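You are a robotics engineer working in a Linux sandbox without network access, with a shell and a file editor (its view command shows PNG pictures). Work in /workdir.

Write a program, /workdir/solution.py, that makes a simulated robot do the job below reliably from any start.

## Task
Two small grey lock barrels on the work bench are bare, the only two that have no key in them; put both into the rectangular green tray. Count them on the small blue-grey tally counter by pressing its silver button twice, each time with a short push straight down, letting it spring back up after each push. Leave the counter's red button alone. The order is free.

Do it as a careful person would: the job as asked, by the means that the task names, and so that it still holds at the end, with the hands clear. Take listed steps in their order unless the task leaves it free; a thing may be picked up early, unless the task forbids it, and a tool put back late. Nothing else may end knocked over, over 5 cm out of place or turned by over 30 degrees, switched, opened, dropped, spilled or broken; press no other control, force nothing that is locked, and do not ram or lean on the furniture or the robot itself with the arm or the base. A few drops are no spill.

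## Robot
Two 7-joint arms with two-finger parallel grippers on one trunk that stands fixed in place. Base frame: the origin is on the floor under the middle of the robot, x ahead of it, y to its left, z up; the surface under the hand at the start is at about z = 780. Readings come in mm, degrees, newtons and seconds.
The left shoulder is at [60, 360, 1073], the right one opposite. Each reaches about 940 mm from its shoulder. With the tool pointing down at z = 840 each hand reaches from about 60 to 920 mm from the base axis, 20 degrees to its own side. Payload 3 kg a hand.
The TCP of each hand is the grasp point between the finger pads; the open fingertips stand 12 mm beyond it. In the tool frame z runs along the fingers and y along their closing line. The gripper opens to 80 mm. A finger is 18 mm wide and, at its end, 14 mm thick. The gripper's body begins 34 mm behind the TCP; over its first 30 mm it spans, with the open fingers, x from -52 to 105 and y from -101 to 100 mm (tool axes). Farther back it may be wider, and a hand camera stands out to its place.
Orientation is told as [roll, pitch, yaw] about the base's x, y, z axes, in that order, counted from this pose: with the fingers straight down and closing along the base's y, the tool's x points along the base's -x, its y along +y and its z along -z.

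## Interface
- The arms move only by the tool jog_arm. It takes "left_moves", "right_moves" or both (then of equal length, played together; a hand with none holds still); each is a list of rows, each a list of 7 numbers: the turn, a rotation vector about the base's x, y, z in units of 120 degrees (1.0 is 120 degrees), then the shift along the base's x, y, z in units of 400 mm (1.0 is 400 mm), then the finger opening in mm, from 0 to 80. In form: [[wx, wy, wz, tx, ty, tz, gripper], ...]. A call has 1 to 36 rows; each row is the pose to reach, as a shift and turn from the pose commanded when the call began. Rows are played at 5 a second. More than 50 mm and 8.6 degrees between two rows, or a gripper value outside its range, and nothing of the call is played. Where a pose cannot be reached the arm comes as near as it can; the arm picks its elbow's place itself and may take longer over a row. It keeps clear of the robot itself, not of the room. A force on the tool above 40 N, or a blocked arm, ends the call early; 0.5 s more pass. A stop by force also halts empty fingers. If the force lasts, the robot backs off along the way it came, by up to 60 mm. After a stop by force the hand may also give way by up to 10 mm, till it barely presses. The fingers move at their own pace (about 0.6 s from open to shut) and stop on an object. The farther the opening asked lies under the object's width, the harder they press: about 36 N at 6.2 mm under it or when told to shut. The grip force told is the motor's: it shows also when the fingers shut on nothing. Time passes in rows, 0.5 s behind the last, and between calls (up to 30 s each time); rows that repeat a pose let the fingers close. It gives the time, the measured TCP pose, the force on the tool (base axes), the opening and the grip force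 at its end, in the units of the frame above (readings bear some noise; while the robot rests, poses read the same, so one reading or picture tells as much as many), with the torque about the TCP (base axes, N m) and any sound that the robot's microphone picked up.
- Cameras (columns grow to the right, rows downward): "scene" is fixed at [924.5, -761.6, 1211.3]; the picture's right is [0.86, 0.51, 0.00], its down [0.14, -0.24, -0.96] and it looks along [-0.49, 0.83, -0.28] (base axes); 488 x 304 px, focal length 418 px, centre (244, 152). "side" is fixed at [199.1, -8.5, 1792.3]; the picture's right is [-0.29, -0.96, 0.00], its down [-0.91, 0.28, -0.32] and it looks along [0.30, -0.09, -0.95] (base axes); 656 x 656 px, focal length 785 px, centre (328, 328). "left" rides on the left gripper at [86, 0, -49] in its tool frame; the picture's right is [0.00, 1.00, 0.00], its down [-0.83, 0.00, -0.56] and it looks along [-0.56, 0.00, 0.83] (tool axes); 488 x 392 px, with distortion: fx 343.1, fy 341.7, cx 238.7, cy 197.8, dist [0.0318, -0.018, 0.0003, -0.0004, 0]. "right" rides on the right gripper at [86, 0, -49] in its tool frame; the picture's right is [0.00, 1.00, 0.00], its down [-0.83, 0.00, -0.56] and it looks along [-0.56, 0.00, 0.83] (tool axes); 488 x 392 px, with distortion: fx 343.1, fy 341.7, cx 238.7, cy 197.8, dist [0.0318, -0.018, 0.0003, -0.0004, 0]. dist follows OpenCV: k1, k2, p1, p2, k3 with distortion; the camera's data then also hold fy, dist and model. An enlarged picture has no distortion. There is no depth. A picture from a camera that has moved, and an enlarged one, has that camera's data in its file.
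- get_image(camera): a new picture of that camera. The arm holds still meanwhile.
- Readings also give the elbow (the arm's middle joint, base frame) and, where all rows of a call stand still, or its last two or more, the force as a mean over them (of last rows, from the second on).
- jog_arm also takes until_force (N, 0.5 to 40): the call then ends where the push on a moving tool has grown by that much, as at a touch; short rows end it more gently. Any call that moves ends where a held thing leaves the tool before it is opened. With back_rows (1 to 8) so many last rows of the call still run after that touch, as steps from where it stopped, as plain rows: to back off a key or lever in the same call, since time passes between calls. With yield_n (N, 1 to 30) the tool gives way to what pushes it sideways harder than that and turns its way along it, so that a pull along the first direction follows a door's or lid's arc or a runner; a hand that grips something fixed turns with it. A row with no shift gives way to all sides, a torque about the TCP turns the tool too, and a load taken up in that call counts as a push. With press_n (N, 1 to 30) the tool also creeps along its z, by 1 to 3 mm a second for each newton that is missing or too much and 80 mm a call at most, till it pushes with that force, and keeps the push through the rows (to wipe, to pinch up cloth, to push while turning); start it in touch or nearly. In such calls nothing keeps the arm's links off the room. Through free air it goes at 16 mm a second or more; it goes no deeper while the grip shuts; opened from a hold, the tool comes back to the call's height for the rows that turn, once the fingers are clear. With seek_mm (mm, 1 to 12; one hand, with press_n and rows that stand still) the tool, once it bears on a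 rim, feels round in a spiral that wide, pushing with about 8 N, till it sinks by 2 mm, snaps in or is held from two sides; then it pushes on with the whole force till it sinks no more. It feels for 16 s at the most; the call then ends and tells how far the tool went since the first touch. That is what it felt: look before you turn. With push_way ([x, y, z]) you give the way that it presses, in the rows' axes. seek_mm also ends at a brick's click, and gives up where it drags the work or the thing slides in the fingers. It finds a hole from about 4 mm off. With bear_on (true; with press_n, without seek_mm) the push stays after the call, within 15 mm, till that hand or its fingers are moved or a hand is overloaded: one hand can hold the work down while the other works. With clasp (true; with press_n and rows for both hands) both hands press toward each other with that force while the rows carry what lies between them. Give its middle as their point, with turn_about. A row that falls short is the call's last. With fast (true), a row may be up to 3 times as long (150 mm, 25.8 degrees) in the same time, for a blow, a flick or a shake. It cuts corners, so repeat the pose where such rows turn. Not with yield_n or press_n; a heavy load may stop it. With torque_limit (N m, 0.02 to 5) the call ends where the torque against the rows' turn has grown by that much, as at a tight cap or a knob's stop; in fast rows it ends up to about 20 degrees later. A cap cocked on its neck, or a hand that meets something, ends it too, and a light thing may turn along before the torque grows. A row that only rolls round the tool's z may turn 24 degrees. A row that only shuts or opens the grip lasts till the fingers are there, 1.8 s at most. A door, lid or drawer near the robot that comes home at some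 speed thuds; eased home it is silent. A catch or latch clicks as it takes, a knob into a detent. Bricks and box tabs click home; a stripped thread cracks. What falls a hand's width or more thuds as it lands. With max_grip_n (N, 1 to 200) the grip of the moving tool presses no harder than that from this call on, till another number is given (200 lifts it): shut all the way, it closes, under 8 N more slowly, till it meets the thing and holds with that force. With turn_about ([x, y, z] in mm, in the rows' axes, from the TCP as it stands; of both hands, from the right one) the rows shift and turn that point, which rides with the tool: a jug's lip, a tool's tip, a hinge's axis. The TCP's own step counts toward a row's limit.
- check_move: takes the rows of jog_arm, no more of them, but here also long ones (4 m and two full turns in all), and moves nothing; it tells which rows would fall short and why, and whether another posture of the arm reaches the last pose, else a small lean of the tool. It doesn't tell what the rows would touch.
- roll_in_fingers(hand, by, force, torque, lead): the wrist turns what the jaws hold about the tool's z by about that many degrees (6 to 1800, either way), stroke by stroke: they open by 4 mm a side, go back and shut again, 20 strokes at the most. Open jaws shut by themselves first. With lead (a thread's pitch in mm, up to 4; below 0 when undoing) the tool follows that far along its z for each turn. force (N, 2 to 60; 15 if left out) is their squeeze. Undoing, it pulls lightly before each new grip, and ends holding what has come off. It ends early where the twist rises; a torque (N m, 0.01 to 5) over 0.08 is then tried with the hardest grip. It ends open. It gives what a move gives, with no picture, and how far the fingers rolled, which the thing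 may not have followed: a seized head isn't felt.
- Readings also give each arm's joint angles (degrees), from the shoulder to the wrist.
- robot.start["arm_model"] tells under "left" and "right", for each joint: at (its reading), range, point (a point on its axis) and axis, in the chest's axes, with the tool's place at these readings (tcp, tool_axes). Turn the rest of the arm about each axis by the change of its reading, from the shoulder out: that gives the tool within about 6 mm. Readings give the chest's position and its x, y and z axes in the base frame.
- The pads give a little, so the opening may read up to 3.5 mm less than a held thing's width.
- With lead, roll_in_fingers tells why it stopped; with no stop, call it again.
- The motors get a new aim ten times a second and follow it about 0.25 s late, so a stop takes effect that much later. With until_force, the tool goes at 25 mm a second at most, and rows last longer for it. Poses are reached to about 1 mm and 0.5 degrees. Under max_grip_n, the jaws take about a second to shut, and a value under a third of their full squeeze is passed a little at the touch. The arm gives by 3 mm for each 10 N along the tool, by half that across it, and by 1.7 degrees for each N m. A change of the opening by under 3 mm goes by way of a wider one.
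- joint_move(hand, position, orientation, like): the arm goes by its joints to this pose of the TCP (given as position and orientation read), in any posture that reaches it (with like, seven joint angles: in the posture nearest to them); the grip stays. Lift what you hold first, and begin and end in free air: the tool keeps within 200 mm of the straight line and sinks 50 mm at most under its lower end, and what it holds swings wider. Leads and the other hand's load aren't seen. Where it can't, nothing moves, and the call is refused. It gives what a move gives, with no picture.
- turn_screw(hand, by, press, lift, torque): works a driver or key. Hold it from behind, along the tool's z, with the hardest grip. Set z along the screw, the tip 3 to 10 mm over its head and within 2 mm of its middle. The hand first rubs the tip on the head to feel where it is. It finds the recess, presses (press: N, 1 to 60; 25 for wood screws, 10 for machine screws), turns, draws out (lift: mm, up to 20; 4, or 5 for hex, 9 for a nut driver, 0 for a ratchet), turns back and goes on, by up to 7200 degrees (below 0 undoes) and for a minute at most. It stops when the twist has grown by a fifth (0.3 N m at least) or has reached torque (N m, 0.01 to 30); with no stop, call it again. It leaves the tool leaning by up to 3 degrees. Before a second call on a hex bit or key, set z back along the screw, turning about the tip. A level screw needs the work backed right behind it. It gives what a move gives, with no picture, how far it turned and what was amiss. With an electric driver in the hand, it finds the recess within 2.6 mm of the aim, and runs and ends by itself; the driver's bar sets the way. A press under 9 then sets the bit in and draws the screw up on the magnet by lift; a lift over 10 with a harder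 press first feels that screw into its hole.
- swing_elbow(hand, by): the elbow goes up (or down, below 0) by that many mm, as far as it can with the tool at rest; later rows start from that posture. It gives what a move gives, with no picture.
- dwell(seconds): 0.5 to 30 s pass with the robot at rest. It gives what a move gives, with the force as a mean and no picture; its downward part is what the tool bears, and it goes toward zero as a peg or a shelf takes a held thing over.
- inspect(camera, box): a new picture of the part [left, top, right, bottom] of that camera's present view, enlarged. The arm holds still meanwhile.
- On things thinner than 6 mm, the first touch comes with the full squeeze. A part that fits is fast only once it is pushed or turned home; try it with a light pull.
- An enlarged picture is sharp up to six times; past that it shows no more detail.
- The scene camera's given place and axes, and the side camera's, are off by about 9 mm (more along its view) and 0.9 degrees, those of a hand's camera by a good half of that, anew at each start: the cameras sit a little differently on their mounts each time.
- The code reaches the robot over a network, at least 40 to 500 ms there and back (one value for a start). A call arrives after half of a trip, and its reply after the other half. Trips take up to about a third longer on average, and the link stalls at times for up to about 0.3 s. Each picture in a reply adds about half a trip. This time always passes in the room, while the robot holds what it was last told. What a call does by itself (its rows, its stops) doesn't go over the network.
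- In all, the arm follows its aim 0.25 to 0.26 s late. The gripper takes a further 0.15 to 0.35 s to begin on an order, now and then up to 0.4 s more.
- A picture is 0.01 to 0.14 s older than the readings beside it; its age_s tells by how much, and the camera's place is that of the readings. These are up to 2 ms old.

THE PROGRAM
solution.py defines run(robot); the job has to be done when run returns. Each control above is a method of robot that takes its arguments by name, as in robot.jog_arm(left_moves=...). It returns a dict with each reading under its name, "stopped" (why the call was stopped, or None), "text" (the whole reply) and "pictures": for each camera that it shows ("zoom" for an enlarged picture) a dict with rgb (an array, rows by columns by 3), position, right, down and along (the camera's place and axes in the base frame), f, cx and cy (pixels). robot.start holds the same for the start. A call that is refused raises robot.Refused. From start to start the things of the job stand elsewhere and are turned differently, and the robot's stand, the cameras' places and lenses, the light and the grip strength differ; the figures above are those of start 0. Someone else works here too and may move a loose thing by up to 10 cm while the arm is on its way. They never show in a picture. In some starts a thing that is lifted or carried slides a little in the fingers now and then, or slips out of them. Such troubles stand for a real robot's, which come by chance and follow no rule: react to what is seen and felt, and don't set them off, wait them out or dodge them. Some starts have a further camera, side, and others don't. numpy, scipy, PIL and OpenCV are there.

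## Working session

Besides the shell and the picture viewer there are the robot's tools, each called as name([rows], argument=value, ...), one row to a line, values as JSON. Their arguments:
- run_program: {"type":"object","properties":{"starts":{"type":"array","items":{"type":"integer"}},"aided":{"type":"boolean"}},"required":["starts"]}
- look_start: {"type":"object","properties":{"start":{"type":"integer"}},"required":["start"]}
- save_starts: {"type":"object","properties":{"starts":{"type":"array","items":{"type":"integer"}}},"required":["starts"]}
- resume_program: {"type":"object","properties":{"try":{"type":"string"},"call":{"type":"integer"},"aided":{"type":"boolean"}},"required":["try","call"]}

Start 0 reads:
time_s: 0.0
left_position: [608.4, 145.5, 1149.1]
left_orientation: [0.0, 0.0, 0.0]
left_contact_force: [0.4, 0.7, -1.0]
left_ft_torque: [0.0, 0.02, -0.03]
left_gripper_width: 79.6
left_gripper_force: 0.0
left_joint angles: [17.8, 4.8, 3.7, 100.9, -0.3, 74.3, 21.6]
left_elbow: [162.2, 322.2, 1380.4]
right_position: [438.3, -299.0, 1166.5]
right_orientation: [0.0, 0.0, 0.0]
right_contact_force: [0.0, -0.3, 0.7]
right_ft_torque: [0.01, -0.02, 0.02]
right_gripper_width: 80.1
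right_gripper_force: 0.1
right_joint angles: [3.6, -32.1, 4.5, 135.7, 2.5, 76.3, 6.8]
right_elbow: [-37.6, -361.3, 1385.2]
chest position: [0.2, 0.1, 1073.0]
chest axes: [[1.0, 0.0, 0.0], [0.0, 1.0, 0.0], [0.0, 0.0, 1.0]]
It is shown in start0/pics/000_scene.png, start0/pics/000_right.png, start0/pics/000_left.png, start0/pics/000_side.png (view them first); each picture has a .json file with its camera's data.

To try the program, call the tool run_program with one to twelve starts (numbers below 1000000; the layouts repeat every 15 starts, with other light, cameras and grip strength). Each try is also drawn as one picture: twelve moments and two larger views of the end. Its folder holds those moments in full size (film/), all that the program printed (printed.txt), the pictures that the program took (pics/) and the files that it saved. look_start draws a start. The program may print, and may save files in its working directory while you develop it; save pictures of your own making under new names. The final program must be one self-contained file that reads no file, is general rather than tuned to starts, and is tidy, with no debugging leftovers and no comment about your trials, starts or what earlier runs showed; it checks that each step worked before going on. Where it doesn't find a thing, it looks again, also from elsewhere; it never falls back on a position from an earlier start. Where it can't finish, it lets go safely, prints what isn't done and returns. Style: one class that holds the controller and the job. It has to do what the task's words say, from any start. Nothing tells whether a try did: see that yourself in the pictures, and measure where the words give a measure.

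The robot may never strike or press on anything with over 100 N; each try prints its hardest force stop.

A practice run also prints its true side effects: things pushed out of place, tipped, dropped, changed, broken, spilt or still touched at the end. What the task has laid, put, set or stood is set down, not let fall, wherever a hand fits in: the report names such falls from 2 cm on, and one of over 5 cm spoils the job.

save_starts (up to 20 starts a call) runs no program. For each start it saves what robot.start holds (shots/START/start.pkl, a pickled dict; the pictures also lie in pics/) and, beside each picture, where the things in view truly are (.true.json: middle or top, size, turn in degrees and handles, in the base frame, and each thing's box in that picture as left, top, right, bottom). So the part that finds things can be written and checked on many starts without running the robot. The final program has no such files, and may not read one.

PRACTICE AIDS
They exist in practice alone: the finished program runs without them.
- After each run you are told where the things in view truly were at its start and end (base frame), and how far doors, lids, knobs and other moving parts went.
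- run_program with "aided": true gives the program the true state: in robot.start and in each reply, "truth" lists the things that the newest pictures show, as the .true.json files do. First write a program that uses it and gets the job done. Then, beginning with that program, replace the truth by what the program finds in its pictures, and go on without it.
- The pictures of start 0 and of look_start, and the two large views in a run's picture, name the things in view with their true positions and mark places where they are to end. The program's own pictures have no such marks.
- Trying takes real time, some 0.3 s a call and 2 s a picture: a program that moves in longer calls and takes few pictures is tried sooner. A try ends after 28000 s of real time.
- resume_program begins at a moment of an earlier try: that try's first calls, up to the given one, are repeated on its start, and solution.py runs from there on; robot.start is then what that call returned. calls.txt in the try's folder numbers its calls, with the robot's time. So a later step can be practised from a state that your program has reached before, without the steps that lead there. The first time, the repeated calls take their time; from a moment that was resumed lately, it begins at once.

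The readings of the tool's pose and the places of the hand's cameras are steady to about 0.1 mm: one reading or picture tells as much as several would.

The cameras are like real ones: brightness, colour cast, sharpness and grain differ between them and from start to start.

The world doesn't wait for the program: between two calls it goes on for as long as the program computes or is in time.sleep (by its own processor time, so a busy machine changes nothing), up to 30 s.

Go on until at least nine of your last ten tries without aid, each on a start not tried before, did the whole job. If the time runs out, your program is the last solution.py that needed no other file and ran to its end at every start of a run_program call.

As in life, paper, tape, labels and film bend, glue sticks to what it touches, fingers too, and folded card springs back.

```bash
cd /workdir; ls -laR . | head -50; cat start0/pics/*.json | head -200; nproc; python3 -c "import cv2, scipy, numpy; print(cv2.__version__, scipy.__version__, numpy.__version__)"
```

```text
.:
total 16
drwxr-xr-x  4 agent agent 4096 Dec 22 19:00 .
drwxr-xr-x 22 root  root  4096 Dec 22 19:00 ..
drwxr-xr-x  2 agent agent 4096 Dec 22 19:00 pics
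drwxr-xr-x  3 agent agent 4096 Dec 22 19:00 start0

./pics:
total 8
drwxr-xr-x 2 agent agent 4096 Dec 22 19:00 .
drwxr-xr-x 4 agent agent 4096 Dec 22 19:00 ..

./start0:
total 12
drwxr-xr-x 3 agent agent 4096 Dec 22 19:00 .
drwxr-xr-x 4 agent agent 4096 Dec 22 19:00 ..
drwxr-xr-x 2 agent agent 4096 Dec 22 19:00 pics

./start0/pics:
total 1284
drwxr-xr-x 2 agent agent   4096 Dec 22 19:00 .
drwxr-xr-x 3 agent agent   4096 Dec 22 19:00 ..
-rw-r--r-- 1 agent agent    269 Jan  1  1970 000_left.json
-rw-r--r-- 1 agent agent 247905 Jan  1  1970 000_left.png
-rw-r--r-- 1 agent agent    270 Jan  1  1970 000_right.json
-rw-r--r-- 1 agent agent 260338 Jan  1  1970 000_right.png
-rw-r--r-- 1 agent agent    194 Jan  1  1970 000_scene.json
-rw-r--r-- 1 agent agent 226919 Jan  1  1970 000_scene.png
-rw-r--r-- 1 agent agent    194 Jan  1  1970 000_side.json
-rw-r--r-- 1 agent agent 548203 Jan  1  1970 000_side.png
{"position": [522.1, 146.3, 1198.5], "right": [-0.0014, 1.0, 0.0004], "down": [0.8267, 0.001, 0.5627], "along": [0.5627, 0.001, -0.8267], "f": 343.1, "cx": 238.7, "cy": 197.8, "fy": 341.7, "dist": [0.0318, -0.018, 0.0003, -0.0004, 0], "model": "radial", "age_s": 0.101}{"position": [351.7, -298.6, 1214.5], "right": [-0.0016, 1.0, 0.0004], "down": [0.8268, 0.001, 0.5626], "along": [0.5626, 0.0012, -0.8268], "f": 343.1, "cx": 238.7, "cy": 197.8, "fy": 341.7, "dist": [0.0318, -0.018, 0.0003, -0.0004, 0], "model": "radial", "age_s": 0.09}{"position": [924.5, -761.6, 1211.3], "right": [0.8598, 0.5106, 0.0], "down": [0.1436, -0.2418, -0.9596], "along": [-0.49, 0.8251, -0.2813], "f": 417.6, "cx": 244.0, "cy": 152.0, "age_s": 0.109}{"position": [199.1, -8.5, 1792.3], "right": [-0.293, -0.9561, 0.0], "down": [-0.9069, 0.278, -0.3166], "along": [0.3027, -0.0928, -0.9486], "f": 785.2, "cx":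 328.0, "cy": 328.0, "age_s": 0.099}2
4.12.0 1.16.1 2.3.5
```

View /workdir/start0/pics/000_scene.png

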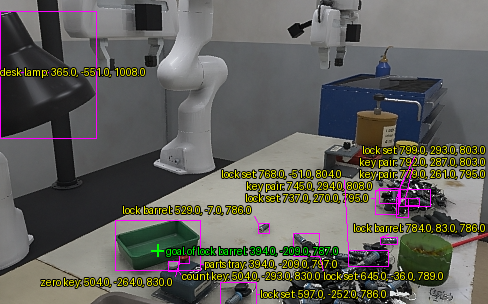

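View /workdir/start0/pics/000_side.png

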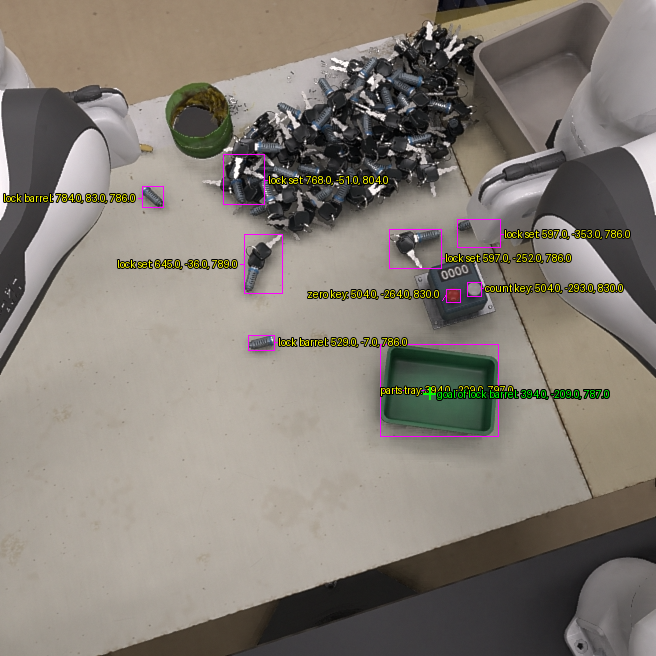

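View /workdir/start0/pics/000_left.png

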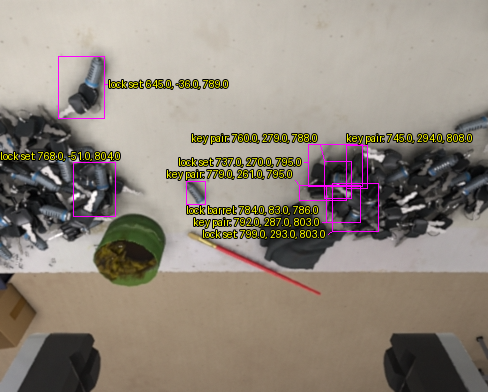

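View /workdir/start0/pics/000_right.png

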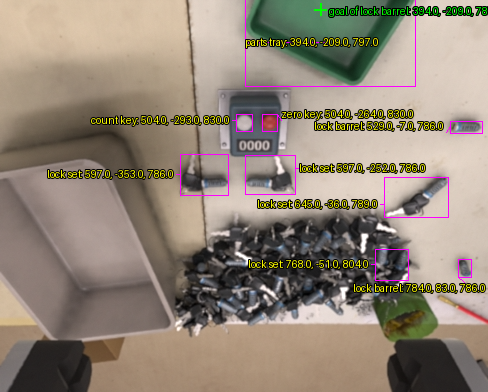

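save_starts(starts=[0,1,2,3,4,5,6,7,8,9,10,11,12,13,14,15,16,17,18,19])

```text
shots/0: start.pkl, pics/000_scene.true.json, pics/000_right.true.json, pics/000_left.true.json, pics/000_side.true.json
shots/1: start.pkl, pics/000_scene.true.json, pics/000_right.true.json, pics/000_left.true.json, pics/000_side.true.json
shots/2: start.pkl, pics/000_scene.true.json, pics/000_right.true.json, pics/000_left.true.json, pics/000_side.true.json
shots/3: start.pkl, pics/000_scene.true.json, pics/000_right.true.json, pics/000_left.true.json, pics/000_side.true.json
shots/4: start.pkl, pics/000_scene.true.json, pics/000_right.true.json, pics/000_left.true.json, pics/000_side.true.json
shots/5: start.pkl, pics/000_scene.true.json, pics/000_right.true.json, pics/000_left.true.json, pics/000_side.true.json
shots/6: start.pkl, pics/000_scene.true.json, pics/000_right.true.json, pics/000_left.true.json, pics/000_side.true.json
shots/7: start.pkl, pics/000_scene.true.json, pics/000_right.true.json, pics/000_left.true.json, pics/000_side.true.json
shots/8: start.pkl, pics/000_scene.true.json, pics/000_right.true.json, pics/000_left.true.json, pics/000_side.true.json
shots/9: start.pkl, pics/000_scene.true.json, pics/000_right.true.json, pics/000_left.true.json, pics/000_side.true.json
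shots/10: start.pkl, pics/000_scene.true.json, pics/000_right.true.json, pics/000_left.true.json, pics/000_side.true.json
shots/11: start.pkl, pics/000_scene.true.json, pics/000_right.true.json, pics/000_left.true.json, pics/000_side.true.json
shots/12: start.pkl, pics/000_scene.true.json, pics/000_right.true.json, pics/000_left.true.json, pics/000_side.true.json
shots/13: start.pkl, pics/000_scene.true.json, pics/000_right.true.json, pics/000_left.true.json, pics/000_side.true.json
shots/14: start.pkl, pics/000_scene.true.json, pics/000_right.true.json, pics/000_left.true.json, pics/000_side.true.json
shots/15: start.pkl, pics/000_scene.true.json, pics/000_right.true.json, pics/000_left.true.json, pics/000_side.true.json
shots/16: start.pkl, pics/000_scene.true.json, pics/000_right.true.json, pics/000_left.true.json, pics/000_side.true.json
shots/17: start.pkl, pics/000_scene.true.json, pics/000_right.true.json, pics/000_left.true.json, pics/000_side.true.json
shots/18: start.pkl, pics/000_scene.true.json, pics/000_right.true.json, pics/000_left.true.json, pics/000_side.true.json
shots/19: start.pkl, pics/000_scene.true.json, pics/000_right.true.json, pics/000_left.true.json, pics/000_side.true.json
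```

```bash
cd /workdir; ls shots/0 shots/0/pics shots/1/pics; cat shots/0/pics/000_right.true.json; python3 -c "
import pickle
d=pickle.load(open('shots/0/start.pkl','rb'))
for k,v in d.items():
    if k=='pictures':
        for c,p in v.items(): print(c,{a:(b if a!='rgb' else b.shape) for a,b in p.items()})
    else: print(k,repr(v))
"; for i in $(seq 0 19); do echo $i $(ls shots/$i/pics | grep png); done
```

```text
shots/0:
pics
start.pkl

shots/0/pics:
000_left.json
000_left.png
000_left.true.json
000_right.json
000_right.png
000_right.true.json
000_scene.json
000_scene.png
000_scene.true.json
000_side.json
000_side.png
000_side.true.json

shots/1/pics:
000_left.json
000_left.png
000_left.true.json
000_right.json
000_right.png
000_right.true.json
000_scene.json
000_scene.png
000_scene.true.json
000_side.json
000_side.png
000_side.true.json
{"time_s": 0.0, "things": [{"name": "lock barrel", "centre": [784.0, 83.0, 786.0], "size": [14.0, 14.0, 33.0], "yaw": -150.0, "tilt": 88, "foot_top_z": [779.0, 794.0], "box": [458, 259, 471, 277]}, {"name": "parts tray", "centre": [394.0, -209.0, 797.0], "size": [140.0, 100.0, 35.0], "yaw": -115.0, "tilt": 0, "foot_top_z": [780.0, 815.0], "box": [245, -4, 415, 86]}, {"name": "lock barrel", "centre": [529.0, -7.0, 786.0], "size": [14.0, 14.0, 33.0], "yaw": 87.0, "tilt": 88, "foot_top_z": [779.0, 794.0], "box": [450, 121, 482, 133]}, {"name": "count key", "centre": [504.0, -293.0, 830.0], "handles": [[504.0, -293.0, 834.0]], "moves": "slides", "axis": [0.0, 0.0, -1.0], "now": -0.0, "shut_open": [0.0, 6.0], "box": [236, 114, 252, 131]}, {"name": "zero key", "centre": [504.0, -264.0, 830.0], "handles": [[504.0, -264.0, 834.0]], "moves": "slides", "axis": [0.0, 0.0, -1.0], "now": -0.0, "shut_open": [0.0, 6.0], "box": [262, 114, 277,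 131]}, {"name": "lock set", "centre": [737.0, 270.0, 795.0], "size": [70.0, 58.0, 21.0], "yaw": 104.0, "tilt": 44, "foot_top_z": [756.0, 835.0]}, {"name": "lock set", "centre": [645.0, -36.0, 789.0], "size": [96.0, 45.0, 21.0], "yaw": 150.0, "tilt": 12, "foot_top_z": [770.0, 808.0], "box": [384, 177, 448, 217]}, {"name": "key pair", "centre": [745.0, 294.0, 808.0], "size": [62.0, 60.0, 21.0], "yaw": 15.0, "tilt": 53, "foot_top_z": [777.0, 838.0]}, {"name": "key pair", "centre": [779.0, 261.0, 795.0], "size": [66.0, 34.0, 21.0], "yaw": 119.0, "tilt": 45, "foot_top_z": [764.0, 826.0]}, {"name": "key pair", "centre": [760.0, 279.0, 788.0], "size": [67.0, 25.0, 21.0], "yaw": -30.0, "tilt": 9, "foot_top_z": [773.0, 804.0]}, {"name": "key pair", "centre": [792.0, 287.0, 803.0], "size": [66.0, 34.0, 21.0], "yaw": 153.0, "tilt": 28, "foot_top_z": [777.0, 829.0]}, {"name": "desk lamp", "centre": [365.0, -551.0, 1008.0], "size": [170.0, 374.0, 456.0], "yaw": 145.0, "tilt": 0, "foot_top_z": [780.0, 1236.0]}, {"name": "lock set", "centre": [597.0, -252.0, 786.0], "size": [71.0, 56.0, 21.0], "yaw": -95.0, "tilt": 17, "foot_top_z": [766.0, 806.0], "box": [245, 155, 295, 194]}, {"name": "lock set", "centre": [597.0, -353.0, 786.0], "size": [70.0, 58.0, 21.0], "yaw": 95.0, "tilt": 16, "foot_top_z": [766.0, 806.0], "box": [180, 154, 228, 195]}, {"name": "lock set", "centre": [799.0, 293.0, 803.0], "size": [68.0, 62.0, 21.0], "yaw": -12.0, "tilt": 28, "foot_top_z": [775.0, 830.0]}, {"name": "lock set", "centre": [768.0, -51.0, 804.0], "size": [72.0, 52.0, 21.0], "yaw": 179.0, "tilt": 15, "foot_top_z": [783.0, 824.0], "box": [375, 249, 408, 280]}]}stopped None
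text 'time_s: 0.0\nleft_position: [608.4, 145.5, 1149.1]\nleft_orientation: [0.0, 0.0, 0.0]\nleft_contact_force: [0.4, 0.7, -1.0]\nleft_ft_torque: [0.0, 0.02, -0.03]\nleft_gripper_width: 79.6\nleft_gripper_force: 0.0\nleft_joint angles: [17.8, 4.8, 3.7, 100.9, -0.3, 74.3, 21.6]\nleft_elbow: [162.2, 322.2, 1380.4]\nright_position: [438.3, -299.0, 1166.5]\nright_orientation: [0.0, 0.0, 0.0]\nright_contact_force: [0.0, -0.3, 0.7]\nright_ft_torque: [0.01, -0.02, 0.02]\nright_gripper_width: 80.1\nright_gripper_force: 0.1\nright_joint angles: [3.6, -32.1, 4.5, 135.7, 2.5, 76.3, 6.8]\nright_elbow: [-37.6, -361.3, 1385.2]\nchest position: [0.2, 0.1, 1073.0]\nchest axes: [[1.0, 0.0, 0.0], [0.0, 1.0, 0.0], [0.0, 0.0, 1.0]]'
time_s 0.0
left_position [608.4, 145.5, 1149.1]
left_orientation [0.0, 0.0, 0.0]
left_contact_force [0.4, 0.7, -1.0]
left_ft_torque [0.0, 0.02, -0.03]
left_gripper_width 79.6
left_gripper_force 0.0
left_joint angles [17.8, 4.8, 3.7, 100.9, -0.3, 74.3, 21.6]
left_elbow [162.2, 322.2, 1380.4]
right_position [438.3, -299.0, 1166.5]
right_orientation [0.0, 0.0, 0.0]
right_contact_force [0.0, -0.3, 0.7]
right_ft_torque [0.01, -0.02, 0.02]
right_gripper_width 80.1
right_gripper_force 0.1
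right_joint angles [3.6, -32.1, 4.5, 135.7, 2.5, 76.3, 6.8]
right_elbow [-37.6, -361.3, 1385.2]
chest position [0.2, 0.1, 1073.0]
chest axes [[1.0, 0.0, 0.0], [0.0, 1.0, 0.0], [0.0, 0.0, 1.0]]
scene {'position': array([ 924.5, -761.6, 1211.3]), 'right': array([0.8598, 0.5106, 0.    ]), 'down': array([ 0.1436, -0.2418, -0.9596]), 'along': array([-0.49  ,  0.8251, -0.2813]), 'f': 417.6, 'cx': 244.0, 'cy': 152.0, 'age_s': 0.109, 'rgb': (304, 488, 3)}
right {'position': array([ 351.7, -298.6, 1214.5]), 'right': array([-1.6e-03,  1.0e+00,  4.0e-04]), 'down': array([0.8268, 0.001 , 0.5626]), 'along': array([ 0.5626,  0.0012, -0.8268]), 'f': 343.1, 'cx': 238.7, 'cy': 197.8, 'fy': 341.7, 'dist': array([ 0.0318, -0.018 ,  0.0003, -0.0004,  0.    ]), 'model': 'radial', 'age_s': 0.09, 'rgb': (392, 488, 3)}
left {'position': array([ 522.1,  146.3, 1198.5]), 'right': array([-1.4e-03,  1.0e+00,  4.0e-04]), 'down': array([0.8267, 0.001 , 0.5627]), 'along': array([ 0.5627,  0.001 , -0.8267]), 'f': 343.1, 'cx': 238.7, 'cy': 197.8, 'fy': 341.7, 'dist': array([ 0.0318, -0.018 ,  0.0003, -0.0004,  0.    ]), 'model': 'radial', 'age_s': 0.101, 'rgb': (392, 488, 3)}
side {'position': array([ 199.1,   -8.5, 1792.3]), 'right': array([-0.293 , -0.9561,  0.    ]), 'down': array([-0.9069,  0.278 , -0.3166]), 'along': array([ 0.3027, -0.0928, -0.9486]), 'f': 785.2, 'cx': 328.0, 'cy': 328.0, 'age_s': 0.099, 'rgb': (656, 656, 3)}
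arm_model {'left': {'at': [17.81, 4.82, 3.68, 100.93, -0.32, 74.26, 21.57], 'range': [[-164.0, 164.0], [-99.0, 99.0], [-164.0, 164.0], [6.0, 174.0], [-164.0, 164.0], [-33.0, 179.0], [-209.0, 119.0]], 'point': [[60.0, 360.0, 0.0], [60.0, 360.0, 0.0], [85.3, 351.9, 314.9], [161.8, 321.7, 308.0], [526.5, 178.1, 283.2], [526.5, 178.1, 283.2], [608.3, 145.7, 176.2]], 'axis': [[0.0, 0.0, -1.0], [0.3059, 0.9521, 0.0], [-0.08, 0.0257, -0.9965], [0.3662, 0.9305, -0.0054], [-0.8951, 0.3538, 0.2712], [0.3676, 0.93, 0.0], [-0.0001, 0.0, 1.0]], 'slides': [False, False, False, False, False, False, False], 'tcp': [608.3, 145.7, 76.2], 'tool_axes': [[-1.0, 0.0, -0.0001], [0.0, 1.0, 0.0], [0.0001, 0.0, -1.0]]}, 'right': {'at': [3.62, -32.09, 4.51, 135.72, 2.46, 76.3, 6.85], 'range': [[-164.0, 164.0], [-99.0, 99.0], [-164.0, 164.0], [6.0, 174.0], [-164.0, 164.0], [-33.0, 179.0], [-209.0, 119.0]], 'point': [[60.0, -360.0, 0.0], [60.0, -360.0, 0.0], [-107.5, -370.6, 267.7], [-38.4, -359.7, 311.4], [351.0, -309.4, 300.5], [351.0, -309.4, 300.5], [438.3, -298.9, 193.5]], 'axis': [[0.0, 0.0, 1.0], [-0.0631, 0.998, 0.0], [-0.5302, -0.0335, 0.8472], [-0.1293, 0.9907, -0.0417], [0.9646, 0.1159, -0.2369], [-0.1193, 0.9929, 0.0], [-0.0001, 0.0, -1.0]], 'slides': [False, False, False, False, False, False, False], 'tcp': [438.3, -298.9, 93.5], 'tool_axes': [[-1.0, -0.0001, 0.0001], [-0.0001, 1.0, 0.0], [-0.0001, 0.0, -1.0]]}}
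0 000_left.png 000_right.png 000_scene.png 000_side.png
1 000_left.png 000_right.png 000_scene.png 000_side.png
2 000_left.png 000_right.png 000_scene.png 000_side.png
3 000_left.png 000_right.png 000_scene.png 000_side.png
4 000_left.png 000_right.png 000_scene.png 000_side.png
5 000_left.png 000_right.png 000_scene.png 000_side.png
6 000_left.png 000_right.png 000_scene.png 000_side.png
7 000_left.png 000_right.png 000_scene.png 000_side.png
8 000_left.png 000_right.png 000_scene.png 000_side.png
9 000_left.png 000_right.png 000_scene.png 000_side.png
10 000_left.png 000_right.png 000_scene.png 000_side.png
11 000_left.png 000_right.png 000_scene.png 000_side.png
12 000_left.png 000_right.png 000_scene.png 000_side.png
13 000_left.png 000_right.png 000_scene.png 000_side.png
14 000_left.png 000_right.png 000_scene.png 000_side.png
15 000_left.png 000_right.png 000_scene.png 000_side.png
16 000_left.png 000_right.png 000_scene.png 000_side.png
17 000_left.png 000_right.png 000_scene.png 000_side.png
18 000_left.png 000_right.png 000_scene.png 000_side.png
19 000_left.png 000_right.png 000_scene.png 000_side.png
```

```bash
cd /workdir; mkdir -p dev; cat > dev/summ.py <<'E'
import pickle,json,glob,sys
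import numpy as np
for i in range(20):
    d=pickle.load(open(f'shots/{i}/start.pkl','rb'))
    print('==',i,'L',d['left_position'],d['left_orientation'],'R',d['right_position'],d['right_orientation'],'chest',d['chest position'], 'side',d['pictures']['side']['position'],'scene',d['pictures']['scene']['position'])
    t=json.load(open(f'shots/{i}/pics/000_side.true.json'))['things']
    for x in t:
        if x['name'] in('key pair',):continue
        if x['name']=='lock set' and i>1: continue
        print('   ',x['name'],x['centre'],x.get('size'),x.get('yaw'),x.get('tilt'),x.get('foot_top_z'), x.get('handles'))
E
python3 dev/summ.py
cat > dev/mont.py <<'E'
import pickle,sys,cv2,numpy as np
cam=sys.argv[1]; ids=[int(a) for a in sys.argv[3:]]; nc=int(sys.argv[2])
ims=[]
for i in ids:
    d=pickle.load(open(f'shots/{i}/start.pkl','rb'))
    im=d['pictures'][cam]['rgb'][:,:,::-1].copy()
    cv2.putText(im,str(i),(5,20),0,0.7,(0,255,255),2)
    ims.append(im)
while len(ims)%nc: ims.append(ims[0]*0)
cv2.imwrite(f'dev/m_{cam}.png',np.vstack([np.hstack(ims[i:i+nc]) for i in range(0,len(ims),nc)]))
E
python3 dev/mont.py side 3 0 1 2 3 4 5
```

```text
== 0 L [608.4, 145.5, 1149.1] [0.0, 0.0, 0.0] R [438.3, -299.0, 1166.5] [0.0, 0.0, 0.0] chest [0.2, 0.1, 1073.0] side [ 199.1   -8.5 1792.3] scene [ 924.5 -761.6 1211.3]
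    lock barrel [784.0, 83.0, 786.0] [14.0, 14.0, 33.0] -150.0 88 [779.0, 794.0] None
    parts tray [394.0, -209.0, 797.0] [140.0, 100.0, 35.0] -115.0 0 [780.0, 815.0] None
    lock barrel [529.0, -7.0, 786.0] [14.0, 14.0, 33.0] 87.0 88 [779.0, 794.0] None
    count key [504.0, -293.0, 830.0] None None None None [[504.0, -293.0, 834.0]]
    zero key [504.0, -264.0, 830.0] None None None None [[504.0, -264.0, 834.0]]
    lock set [737.0, 270.0, 795.0] [70.0, 58.0, 21.0] 104.0 44 [756.0, 835.0] None
    lock set [645.0, -36.0, 789.0] [96.0, 45.0, 21.0] 150.0 12 [770.0, 808.0] None
    desk lamp [365.0, -551.0, 1008.0] [170.0, 374.0, 456.0] 145.0 0 [780.0, 1236.0] None
    lock set [597.0, -252.0, 786.0] [71.0, 56.0, 21.0] -95.0 17 [766.0, 806.0] None
    lock set [597.0, -353.0, 786.0] [70.0, 58.0, 21.0] 95.0 16 [766.0, 806.0] None
    lock set [799.0, 293.0, 803.0] [68.0, 62.0, 21.0] -12.0 28 [775.0, 830.0] None
    lock set [768.0, -51.0, 804.0] [72.0, 52.0, 21.0] 179.0 15 [783.0, 824.0] None
== 1 L [649.3, 131.4, 1167.2] [0.0, 0.0, 0.0] R [464.7, -293.7, 1151.1] [0.0, 0.0, 0.0] chest [-0.2, -0.0, 1072.8] side [ 745.9  -82.9 1806.4] scene [ 475.6 1043.1 1440.8]
    lock barrel [784.0, 83.0, 786.0] [14.0, 14.0, 33.0] -150.0 88 [779.0, 794.0] None
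    parts tray [369.0, -77.0, 797.0] [140.0, 100.0, 35.0] 116.0 0 [780.0, 815.0] None
    lock barrel [529.0, -7.0, 786.0] [14.0, 14.0, 33.0] 87.0 88 [779.0, 794.0] None
    count key [504.0, -293.0, 830.0] None None None None [[504.0, -293.0, 834.0]]
    zero key [504.0, -264.0, 830.0] None None None None [[504.0, -264.0, 834.0]]
    lock set [597.0, -252.0, 786.0] [71.0, 56.0, 21.0] -95.0 17 [766.0, 806.0] None
    lock set [597.0, -353.0, 786.0] [70.0, 58.0, 21.0] 95.0 16 [766.0, 806.0] None
    lock set [737.0, 270.0, 795.0] [70.0, 58.0, 21.0] 104.0 44 [756.0, 835.0] None
    lock set [645.0, -36.0, 789.0] [96.0, 45.0, 21.0] 150.0 12 [770.0, 808.0] None
    lock set [777.0, -72.0, 831.0] [68.0, 62.0, 21.0] -107.0 20 [807.0, 854.0] None
    desk lamp [365.0, -550.0, 1008.0] [170.0, 374.0, 456.0] 145.0 0 [780.0, 1236.0] None
    lock set [768.0, -51.0, 804.0] [72.0, 52.0, 21.0] 179.0 15 [783.0, 824.0] None
    lock set [779.0, -67.0, 818.0] [70.0, 58.0, 21.0] 143.0 17 [799.0, 837.0] None
== 2 L [628.9, 45.1, 1172.8] [0.0, 0.0, 0.0] R [356.5, -329.1, 1104.2] [0.0, 0.0, 0.0] chest [0.1, -0.1, 1072.9] side [ 663.3 -339.  1808.5] scene [ 981.3  580.8 1158.7]
    lock barrel [784.0, 83.0, 786.0] [14.0, 14.0, 33.0] -150.0 88 [779.0, 794.0] None
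    parts tray [337.0, -191.0, 797.0] [140.0, 100.0, 35.0] -93.0 0 [780.0, 815.0] None
    lock barrel [529.0, -7.0, 786.0] [14.0, 14.0, 33.0] 87.0 88 [779.0, 794.0] None
    count key [504.0, -293.0, 830.0] None None None None [[504.0, -293.0, 834.0]]
    zero key [504.0, -264.0, 830.0] None None None None [[504.0, -264.0, 834.0]]
    desk lamp [365.0, -551.0, 1008.0] [170.0, 374.0, 456.0] 145.0 0 [780.0, 1236.0] None
== 3 L [533.6, 90.9, 1130.8] [0.0, 0.0, 0.0] R [385.6, -294.4, 1087.9] [0.0, 0.0, 0.0] chest [-0.1, 0.1, 1072.9] side [ 425.5 -121.7 1833.4] scene [ 195.8 1011.3 1360.6]
    lock barrel [784.0, 83.0, 786.0] [14.0, 14.0, 33.0] -150.0 88 [779.0, 794.0] None
    parts tray [418.0, -57.0, 797.0] [140.0, 100.0, 35.0] 116.0 0 [780.0, 815.0] None
    lock barrel [529.0, -7.0, 786.0] [14.0, 14.0, 33.0] 87.0 88 [779.0, 794.0] None
    count key [504.0, -293.0, 830.0] None None None None [[504.0, -293.0, 834.0]]
    zero key [504.0, -264.0, 830.0] None None None None [[504.0, -264.0, 834.0]]
    desk lamp [365.0, -551.0, 1008.0] [170.0, 374.0, 456.0] 145.0 0 [780.0, 1236.0] None
== 4 L [512.9, 21.9, 1189.2] [0.0, 0.0, 0.0] R [408.2, -336.0, 1127.9] [0.0, 0.0, 0.0] chest [-0.1, 0.2, 1073.0] side [ 577.9  -67.  1837.2] scene [1261.5  268.4 1142.1]
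    lock barrel [834.0, 33.0, 786.0] [14.0, 14.0, 33.0] -150.0 88 [779.0, 794.0] None
    parts tray [438.0, -240.0, 797.0] [140.0, 100.0, 35.0] -33.0 0 [780.0, 815.0] None
    lock barrel [579.0, -57.0, 786.0] [14.0, 14.0, 33.0] 87.0 88 [779.0, 794.0] None
    count key [554.0, -343.0, 830.0] None None None None [[554.0, -343.0, 834.0]]
    zero key [554.0, -314.0, 830.0] None None None None [[554.0, -314.0, 834.0]]
    desk lamp [415.0, -601.0, 1008.0] [170.0, 374.0, 456.0] 145.0 0 [780.0, 1236.0] None
== 5 L [623.3, 92.9, 1181.4] [0.0, 0.0, 0.0] R [519.0, -370.8, 1180.2] [0.0, 0.0, 0.0] chest [0.1, -0.2, 1072.9] side [ 468.  -195.5 1878.9] scene [1261.5   99.6 1268.3]
    lock barrel [784.0, 83.0, 786.0] [14.0, 14.0, 33.0] -150.0 88 [779.0, 794.0] None
    parts tray [335.0, -117.0, 797.0] [140.0, 100.0, 35.0] -136.0 0 [780.0, 815.0] None
    lock barrel [529.0, -7.0, 786.0] [14.0, 14.0, 33.0] 87.0 88 [779.0, 794.0] None
    count key [504.0, -293.0, 830.0] None None None None [[504.0, -293.0, 834.0]]
    zero key [504.0, -264.0, 830.0] None None None None [[504.0, -264.0, 834.0]]
    desk lamp [365.0, -550.0, 1008.0] [170.0, 374.0, 456.0] 145.0 0 [780.0, 1236.0] None
    key tote [692.0, -521.0, 830.0] [200.0, 300.0, 100.0] 100.0 0 [780.0, 880.0] None
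== 6 L [332.2, 49.4, 1182.5] [0.0, 0.0, 0.0] R [569.6, -325.3, 1157.0] [0.0, 0.0, 0.0] chest [-0.1, 0.1, 1073.1] side [ 427.8  -22.6 1839.6] scene [1013.4  488.4 1303.7]
    lock barrel [784.0, 83.0, 786.0] [14.0, 14.0, 33.0] -150.0 88 [779.0, 794.0] None
    parts tray [412.0, -53.0, 797.0] [140.0, 100.0, 35.0] -12.0 0 [780.0, 815.0] None
    lock barrel [529.0, -7.0, 786.0] [14.0, 14.0, 33.0] 87.0 88 [779.0, 794.0] None
    count key [504.0, -293.0, 830.0] None None None None [[504.0, -293.0, 834.0]]
    zero key [504.0, -264.0, 830.0] None None None None [[504.0, -264.0, 834.0]]
== 7 L [485.1, 6.9, 1193.1] [0.0, 0.0, 0.0] R [354.1, -331.6, 1089.9] [0.0, 0.0, 0.0] chest [0.1, 0.0, 1073.0] side [ 549.2 -148.9 1853.1] scene [ 119.7  600.8 1325.9]
    lock barrel [784.0, 33.0, 786.0] [14.0, 14.0, 33.0] -150.0 88 [779.0, 794.0] None
    parts tray [348.0, -86.0, 797.0] [140.0, 100.0, 35.0] 105.0 0 [780.0, 815.0] None
    lock barrel [529.0, -57.0, 786.0] [14.0, 14.0, 33.0] 87.0 88 [779.0, 794.0] None
    count key [504.0, -343.0, 830.0] None None None None [[504.0, -343.0, 834.0]]
    zero key [504.0, -314.0, 830.0] None None None None [[504.0, -314.0, 834.0]]
    desk lamp [365.0, -601.0, 1008.0] [170.0, 374.0, 456.0] 145.0 0 [780.0, 1236.0] None
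== 8 L [513.8, 89.0, 1150.5] [0.0, 0.0, 0.0] R [401.7, -271.9, 1107.7] [0.0, 0.0, 0.0] chest [-0.0, 0.1, 1073.0] side [ 801.8  -47.6 1763.8] scene [1127.   421.6 1202.8]
    lock barrel [784.0, 83.0, 786.0] [14.0, 14.0, 33.0] -150.0 88 [779.0, 794.0] None
    parts tray [457.0, -150.0, 797.0] [140.0, 100.0, 35.0] 51.0 0 [780.0, 815.0] None
    lock barrel [529.0, -7.0, 786.0] [14.0, 14.0, 33.0] 87.0 88 [779.0, 794.0] None
    count key [504.0, -293.0, 830.0] None None None None [[504.0, -293.0, 834.0]]
    zero key [504.0, -264.0, 830.0] None None None None [[504.0, -264.0, 834.0]]
    desk lamp [365.0, -551.0, 1008.0] [170.0, 374.0, 456.0] 145.0 0 [780.0, 1236.0] None
== 9 L [526.7, 39.0, 1130.9] [0.0, 0.0, 0.0] R [424.3, -303.0, 1177.8] [0.0, 0.0, 0.0] chest [0.0, 0.0, 1073.0] side [ 762.9 -164.2 2142.6] scene [1288.4   63.1 1155.3]
    lock barrel [784.0, 33.0, 786.0] [14.0, 14.0, 33.0] -150.0 88 [779.0, 794.0] None
    parts tray [430.0, -184.0, 797.0] [140.0, 100.0, 35.0] 70.0 0 [780.0, 815.0] None
    lock barrel [529.0, -57.0, 786.0] [14.0, 14.0, 33.0] 87.0 88 [779.0, 794.0] None
    count key [504.0, -343.0, 830.0] None None None None [[504.0, -343.0, 834.0]]
    zero key [504.0, -314.0, 830.0] None None None None [[504.0, -314.0, 834.0]]
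== 10 L [526.3, 107.3, 1086.4] [0.0, 0.0, 0.0] R [622.5, -310.6, 1173.2] [0.0, 0.0, 0.0] chest [-0.1, 0.1, 1072.9] side [ 281.   -33.1 1864. ] scene [1352.7 -187.6 1216.4]
    lock barrel [834.0, 133.0, 786.0] [14.0, 14.0, 33.0] -150.0 88 [779.0, 794.0] None
    parts tray [381.0, 14.0, 797.0] [140.0, 100.0, 35.0] -86.0 0 [780.0, 815.0] None
    lock barrel [579.0, 43.0, 786.0] [14.0, 14.0, 33.0] 87.0 88 [779.0, 794.0] None
    count key [554.0, -243.0, 830.0] None None None None [[554.0, -243.0, 834.0]]
    zero key [554.0, -214.0, 830.0] None None None None [[554.0, -214.0, 834.0]]
== 11 L [441.0, 536.1, 1158.8] [0.0, 0.0, 0.0] R [420.8, -334.6, 1186.0] [0.0, 0.0, 0.0] chest [0.1, 0.0, 1072.9] side [ 320.1  333.4 1876.9] scene [ 701.2  915.6 1358.9]
    lock barrel [784.0, 33.0, 786.0] [14.0, 14.0, 33.0] -150.0 88 [779.0, 794.0] None
    parts tray [381.0, -177.0, 797.0] [140.0, 100.0, 35.0] -47.0 0 [780.0, 815.0] None
    lock barrel [529.0, -57.0, 786.0] [14.0, 14.0, 33.0] 87.0 88 [779.0, 794.0] None
    count key [504.0, -343.0, 830.0] None None None None [[504.0, -343.0, 834.0]]
    grease pump [607.0, 750.0, 976.0] None None None None [[575.0, 750.0, 994.0]]
    sample key [560.0, 440.0, 855.0] [6.0, 24.0, 51.0] 90.0 0 [830.0, 880.0] None
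    test lock [560.0, 446.0, 832.0] None None None None [[560.0, 440.0, 871.0]]
    key [538.0, 602.0, 807.0] [21.0, 24.0, 66.0] 92.0 42 [775.0, 838.0] None
    zero key [504.0, -314.0, 830.0] None None None None [[504.0, -314.0, 834.0]]
    spare key [533.0, 608.0, 809.0] None None None None None
    parts tray [565.0, 575.0, 797.0] [140.0, 100.0, 35.0] 178.0 0 [780.0, 815.0] None
    key [598.0, 595.0, 792.0] [21.0, 24.0, 64.0] 52.0 76 [769.0, 815.0] None
    spare key [599.0, 608.0, 798.0] None None None None None
    jar lid [715.0, 590.0, 859.0] [68.0, 68.0, 15.0] 70.0 0 [851.0, 866.0] None
    desk lamp [365.0, -600.0, 1008.0] [170.0, 374.0, 456.0] 145.0 0 [780.0, 1236.0] None
== 12 L [427.8, 562.3, 1130.8] [0.0, 0.0, 0.0] R [534.9, -388.1, 1179.8] [0.0, 0.0, 0.0] chest [-0.1, 0.1, 1073.0] side [ 641.1   72.2 1932.9] scene [1360.2  441.9 1173.4]
    lock barrel [784.0, 83.0, 786.0] [14.0, 14.0, 33.0] -150.0 88 [779.0, 794.0] None
    parts tray [440.0, -187.0, 797.0] [140.0, 100.0, 35.0] 17.0 0 [780.0, 815.0] None
    lock barrel [529.0, -7.0, 786.0] [14.0, 14.0, 33.0] 87.0 88 [779.0, 794.0] None
    count key [504.0, -293.0, 830.0] None None None None [[504.0, -293.0, 834.0]]
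    sample key [560.0, 490.0, 855.0] [6.0, 24.0, 51.0] 90.0 0 [830.0, 880.0] None
    test lock [560.0, 496.0, 832.0] None None None None [[560.0, 490.0, 871.0]]
    grease pump [607.0, 800.0, 976.0] None None None None [[575.0, 800.0, 994.0]]
    key [538.0, 652.0, 807.0] [21.0, 24.0, 66.0] 91.0 42 [775.0, 838.0] None
    spare key [533.0, 658.0, 809.0] None None None None None
    zero key [504.0, -264.0, 830.0] None None None None [[504.0, -264.0, 834.0]]
    parts tray [565.0, 625.0, 797.0] [140.0, 100.0, 35.0] 178.0 0 [780.0, 815.0] None
    key [598.0, 645.0, 792.0] [21.0, 24.0, 64.0] 52.0 76 [769.0, 815.0] None
    spare key [599.0, 658.0, 798.0] None None None None None
    jar lid [715.0, 640.0, 859.0] [68.0, 68.0, 15.0] 70.0 0 [851.0, 866.0] None
    desk lamp [365.0, -551.0, 1008.0] [170.0, 374.0, 456.0] 145.0 0 [780.0, 1236.0] None
== 13 L [599.4, 20.4, 1147.8] [0.0, 0.0, 0.0] R [375.7, -306.8, 1141.4] [0.0, 0.0, 0.0] chest [0.2, -0.1, 1073.0] side [ 679.4 -256.2 1818.4] scene [ 281.6  750.2 1200.2]
    lock barrel [784.0, 83.0, 786.0] [14.0, 14.0, 33.0] -150.0 88 [779.0, 794.0] None
    parts tray [333.0, -214.0, 797.0] [140.0, 100.0, 35.0] 126.0 0 [780.0, 815.0] None
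    lock barrel [529.0, -7.0, 786.0] [14.0, 14.0, 33.0] 87.0 88 [779.0, 794.0] None
    count key [504.0, -293.0, 830.0] None None None None [[504.0, -293.0, 834.0]]
    zero key [504.0, -264.0, 830.0] None None None None [[504.0, -264.0, 834.0]]
    desk lamp [365.0, -551.0, 1008.0] [170.0, 374.0, 456.0] 145.0 0 [780.0, 1236.0] None
== 14 L [431.3, 556.2, 1134.4] [0.0, 0.0, 0.0] R [525.3, -346.8, 1126.6] [0.0, 0.0, 0.0] chest [-0.1, -0.1, 1072.9] side [ 242.9  294.7 1860.1] scene [1341.3  191.1 1218.4]
    lock barrel [784.0, 83.0, 786.0] [14.0, 14.0, 33.0] -150.0 88 [779.0, 794.0] None
    parts tray [364.0, -216.0, 797.0] [140.0, 100.0, 35.0] 7.0 0 [780.0, 815.0] None
    lock barrel [529.0, -7.0, 786.0] [14.0, 14.0, 33.0] 87.0 88 [779.0, 794.0] None
    count key [504.0, -293.0, 830.0] None None None None [[504.0, -293.0, 834.0]]
    sample key [560.0, 490.0, 855.0] [6.0, 24.0, 51.0] 90.0 0 [830.0, 880.0] None
    zero key [504.0, -264.0, 830.0] None None None None [[504.0, -264.0, 834.0]]
    test lock [560.0, 496.0, 832.0] None None None None [[560.0, 490.0, 871.0]]
    grease pump [607.0, 800.0, 976.0] None None None None [[575.0, 800.0, 994.0]]
    key [538.0, 652.0, 807.0] [21.0, 24.0, 66.0] 91.0 42 [775.0, 838.0] None
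    spare key [533.0, 658.0, 809.0] None None None None None
    parts tray [565.0, 625.0, 797.0] [140.0, 100.0, 35.0] 178.0 0 [780.0, 815.0] None
    key [598.0, 645.0, 792.0] [21.0, 24.0, 64.0] 52.0 76 [769.0, 815.0] None
== 15 L [535.9, 90.7, 1158.2] [0.0, 0.0, 0.0] R [358.9, -326.3, 1150.5] [0.0, 0.0, 0.0] chest [0.0, 0.1, 1072.9] side [ 771.2 -111.4 1795.1] scene [1004.9 -735.9 1180.9]
    lock barrel [784.0, 83.0, 786.0] [14.0, 14.0, 33.0] -150.0 88 [779.0, 794.0] None
    parts tray [394.0, -209.0, 797.0] [140.0, 100.0, 35.0] -115.0 0 [780.0, 815.0] None
    lock barrel [529.0, -7.0, 786.0] [14.0, 14.0, 33.0] 87.0 88 [779.0, 794.0] None
    count key [504.0, -293.0, 830.0] None None None None [[504.0, -293.0, 834.0]]
    zero key [504.0, -264.0, 830.0] None None None None [[504.0, -264.0, 834.0]]
    desk lamp [365.0, -551.0, 1008.0] [170.0, 374.0, 456.0] 145.0 0 [780.0, 1236.0] None
== 16 L [633.9, 115.9, 1118.6] [0.0, 0.0, 0.0] R [586.0, -357.8, 1125.0] [0.0, 0.0, 0.0] chest [0.0, 0.0, 1072.9] side [ 385.2 -130.  1864.1] scene [ 936.6  607.  1120.1]
    lock barrel [784.0, 83.0, 786.0] [14.0, 14.0, 33.0] -150.0 88 [779.0, 794.0] None
    parts tray [369.0, -77.0, 797.0] [140.0, 100.0, 35.0] 116.0 0 [780.0, 815.0] None
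    lock barrel [529.0, -7.0, 786.0] [14.0, 14.0, 33.0] 87.0 88 [779.0, 794.0] None
    count key [504.0, -293.0, 830.0] None None None None [[504.0, -293.0, 834.0]]
    zero key [504.0, -264.0, 830.0] None None None None [[504.0, -264.0, 834.0]]
    key tote [692.0, -521.0, 830.0] [200.0, 300.0, 100.0] 100.0 0 [780.0, 880.0] None
== 17 L [429.8, 558.3, 1120.1] [0.0, 0.0, 0.0] R [460.5, -292.5, 1100.0] [0.0, 0.0, 0.0] chest [-0.0, -0.0, 1073.0] side [ 351.2  412.9 1861.1] scene [1304.4   55.3 1306.6]
    lock barrel [784.0, 83.0, 786.0] [14.0, 14.0, 33.0] -150.0 88 [779.0, 794.0] None
    parts tray [337.0, -191.0, 797.0] [140.0, 100.0, 35.0] -93.0 0 [780.0, 815.0] None
    lock barrel [529.0, -7.0, 786.0] [14.0, 14.0, 33.0] 87.0 88 [779.0, 794.0] None
    count key [504.0, -293.0, 830.0] None None None None [[504.0, -293.0, 834.0]]
    zero key [504.0, -264.0, 830.0] None None None None [[504.0, -264.0, 834.0]]
    sample key [560.0, 490.0, 855.0] [6.0, 24.0, 51.0] 90.0 0 [830.0, 880.0] None
    test lock [560.0, 496.0, 832.0] None None None None [[560.0, 490.0, 871.0]]
    grease pump [607.0, 800.0, 976.0] None None None None [[575.0, 800.0, 994.0]]
    key [538.0, 652.0, 807.0] [21.0, 24.0, 66.0] 92.0 42 [775.0, 838.0] None
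    spare key [533.0, 658.0, 809.0] None None None None None
    parts tray [565.0, 625.0, 797.0] [140.0, 100.0, 35.0] 178.0 0 [780.0, 815.0] None
    key [598.0, 645.0, 792.0] [21.0, 24.0, 64.0] 52.0 76 [769.0, 815.0] None
    spare key [599.0, 658.0, 798.0] None None None None None
    desk lamp [365.0, -550.0, 1008.0] [170.0, 374.0, 456.0] 145.0 0 [780.0, 1236.0] None
== 18 L [418.7, 577.9, 1124.9] [0.0, 0.0, 0.0] R [563.8, -320.6, 1103.3] [0.0, 0.0, 0.0] chest [0.1, -0.0, 1073.0] side [ 758.   217.9 1859.3] scene [1075.9  776.6 1242.1]
    lock barrel [784.0, 83.0, 786.0] [14.0, 14.0, 33.0] -150.0 88 [779.0, 794.0] None
    parts tray [418.0, -57.0, 797.0] [140.0, 100.0, 35.0] 116.0 0 [780.0, 815.0] None
    lock barrel [529.0, -7.0, 786.0] [14.0, 14.0, 33.0] 87.0 88 [779.0, 794.0] None
    count key [504.0, -293.0, 830.0] None None None None [[504.0, -293.0, 834.0]]
    zero key [504.0, -264.0, 830.0] None None None None [[504.0, -264.0, 834.0]]
    sample key [560.0, 490.0, 855.0] [6.0, 24.0, 51.0] 90.0 0 [830.0, 880.0] None
    grease pump [607.0, 800.0, 976.0] None None None None [[575.0, 800.0, 994.0]]
    test lock [560.0, 496.0, 832.0] None None None None [[560.0, 490.0, 871.0]]
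    key [538.0, 652.0, 807.0] [21.0, 24.0, 66.0] 91.0 42 [775.0, 838.0] None
    spare key [533.0, 658.0, 809.0] None None None None None
== 19 L [440.1, 538.4, 1112.2] [0.0, 0.0, 0.0] R [388.0, -368.6, 1193.5] [0.0, 0.0, 0.0] chest [0.1, -0.0, 1073.0] side [ 415.2   91.6 1940.1] scene [1160.4  733.1 1278.7]
    lock barrel [834.0, 33.0, 786.0] [14.0, 14.0, 33.0] -150.0 88 [779.0, 794.0] None
    parts tray [438.0, -240.0, 797.0] [140.0, 100.0, 35.0] -33.0 0 [780.0, 815.0] None
    lock barrel [579.0, -57.0, 786.0] [14.0, 14.0, 33.0] 87.0 88 [779.0, 794.0] None
    count key [554.0, -343.0, 830.0] None None None None [[554.0, -343.0, 834.0]]
    sample key [610.0, 440.0, 855.0] [6.0, 24.0, 51.0] 90.0 0 [830.0, 880.0] None
    grease pump [657.0, 750.0, 976.0] None None None None [[625.0, 750.0, 994.0]]
    key [588.0, 602.0, 807.0] [21.0, 24.0, 66.0] 91.0 42 [775.0, 838.0] None
    test lock [610.0, 446.0, 832.0] None None None None [[610.0, 440.0, 871.0]]
    spare key [583.0, 608.0, 809.0] None None None None None
    parts tray [615.0, 575.0, 797.0] [140.0, 100.0, 35.0] 178.0 0 [780.0, 815.0] None
    key [648.0, 595.0, 792.0] [21.0, 24.0, 64.0] 52.0 76 [769.0, 815.0] None
    spare key [649.0, 608.0, 798.0] None None None None None
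    zero key [554.0, -314.0, 830.0] None None None None [[554.0, -314.0, 834.0]]
    desk lamp [415.0, -601.0, 1008.0] [170.0, 374.0, 456.0] 145.0 0 [780.0, 1236.0] None
    jar lid [765.0, 590.0, 859.0] [68.0, 68.0, 15.0] 70.0 0 [851.0, 866.0] None
    wash jar [765.0, 590.0, 821.0] [80.0, 80.0, 83.0] 70.0 0 [780.0, 863.0] None
```

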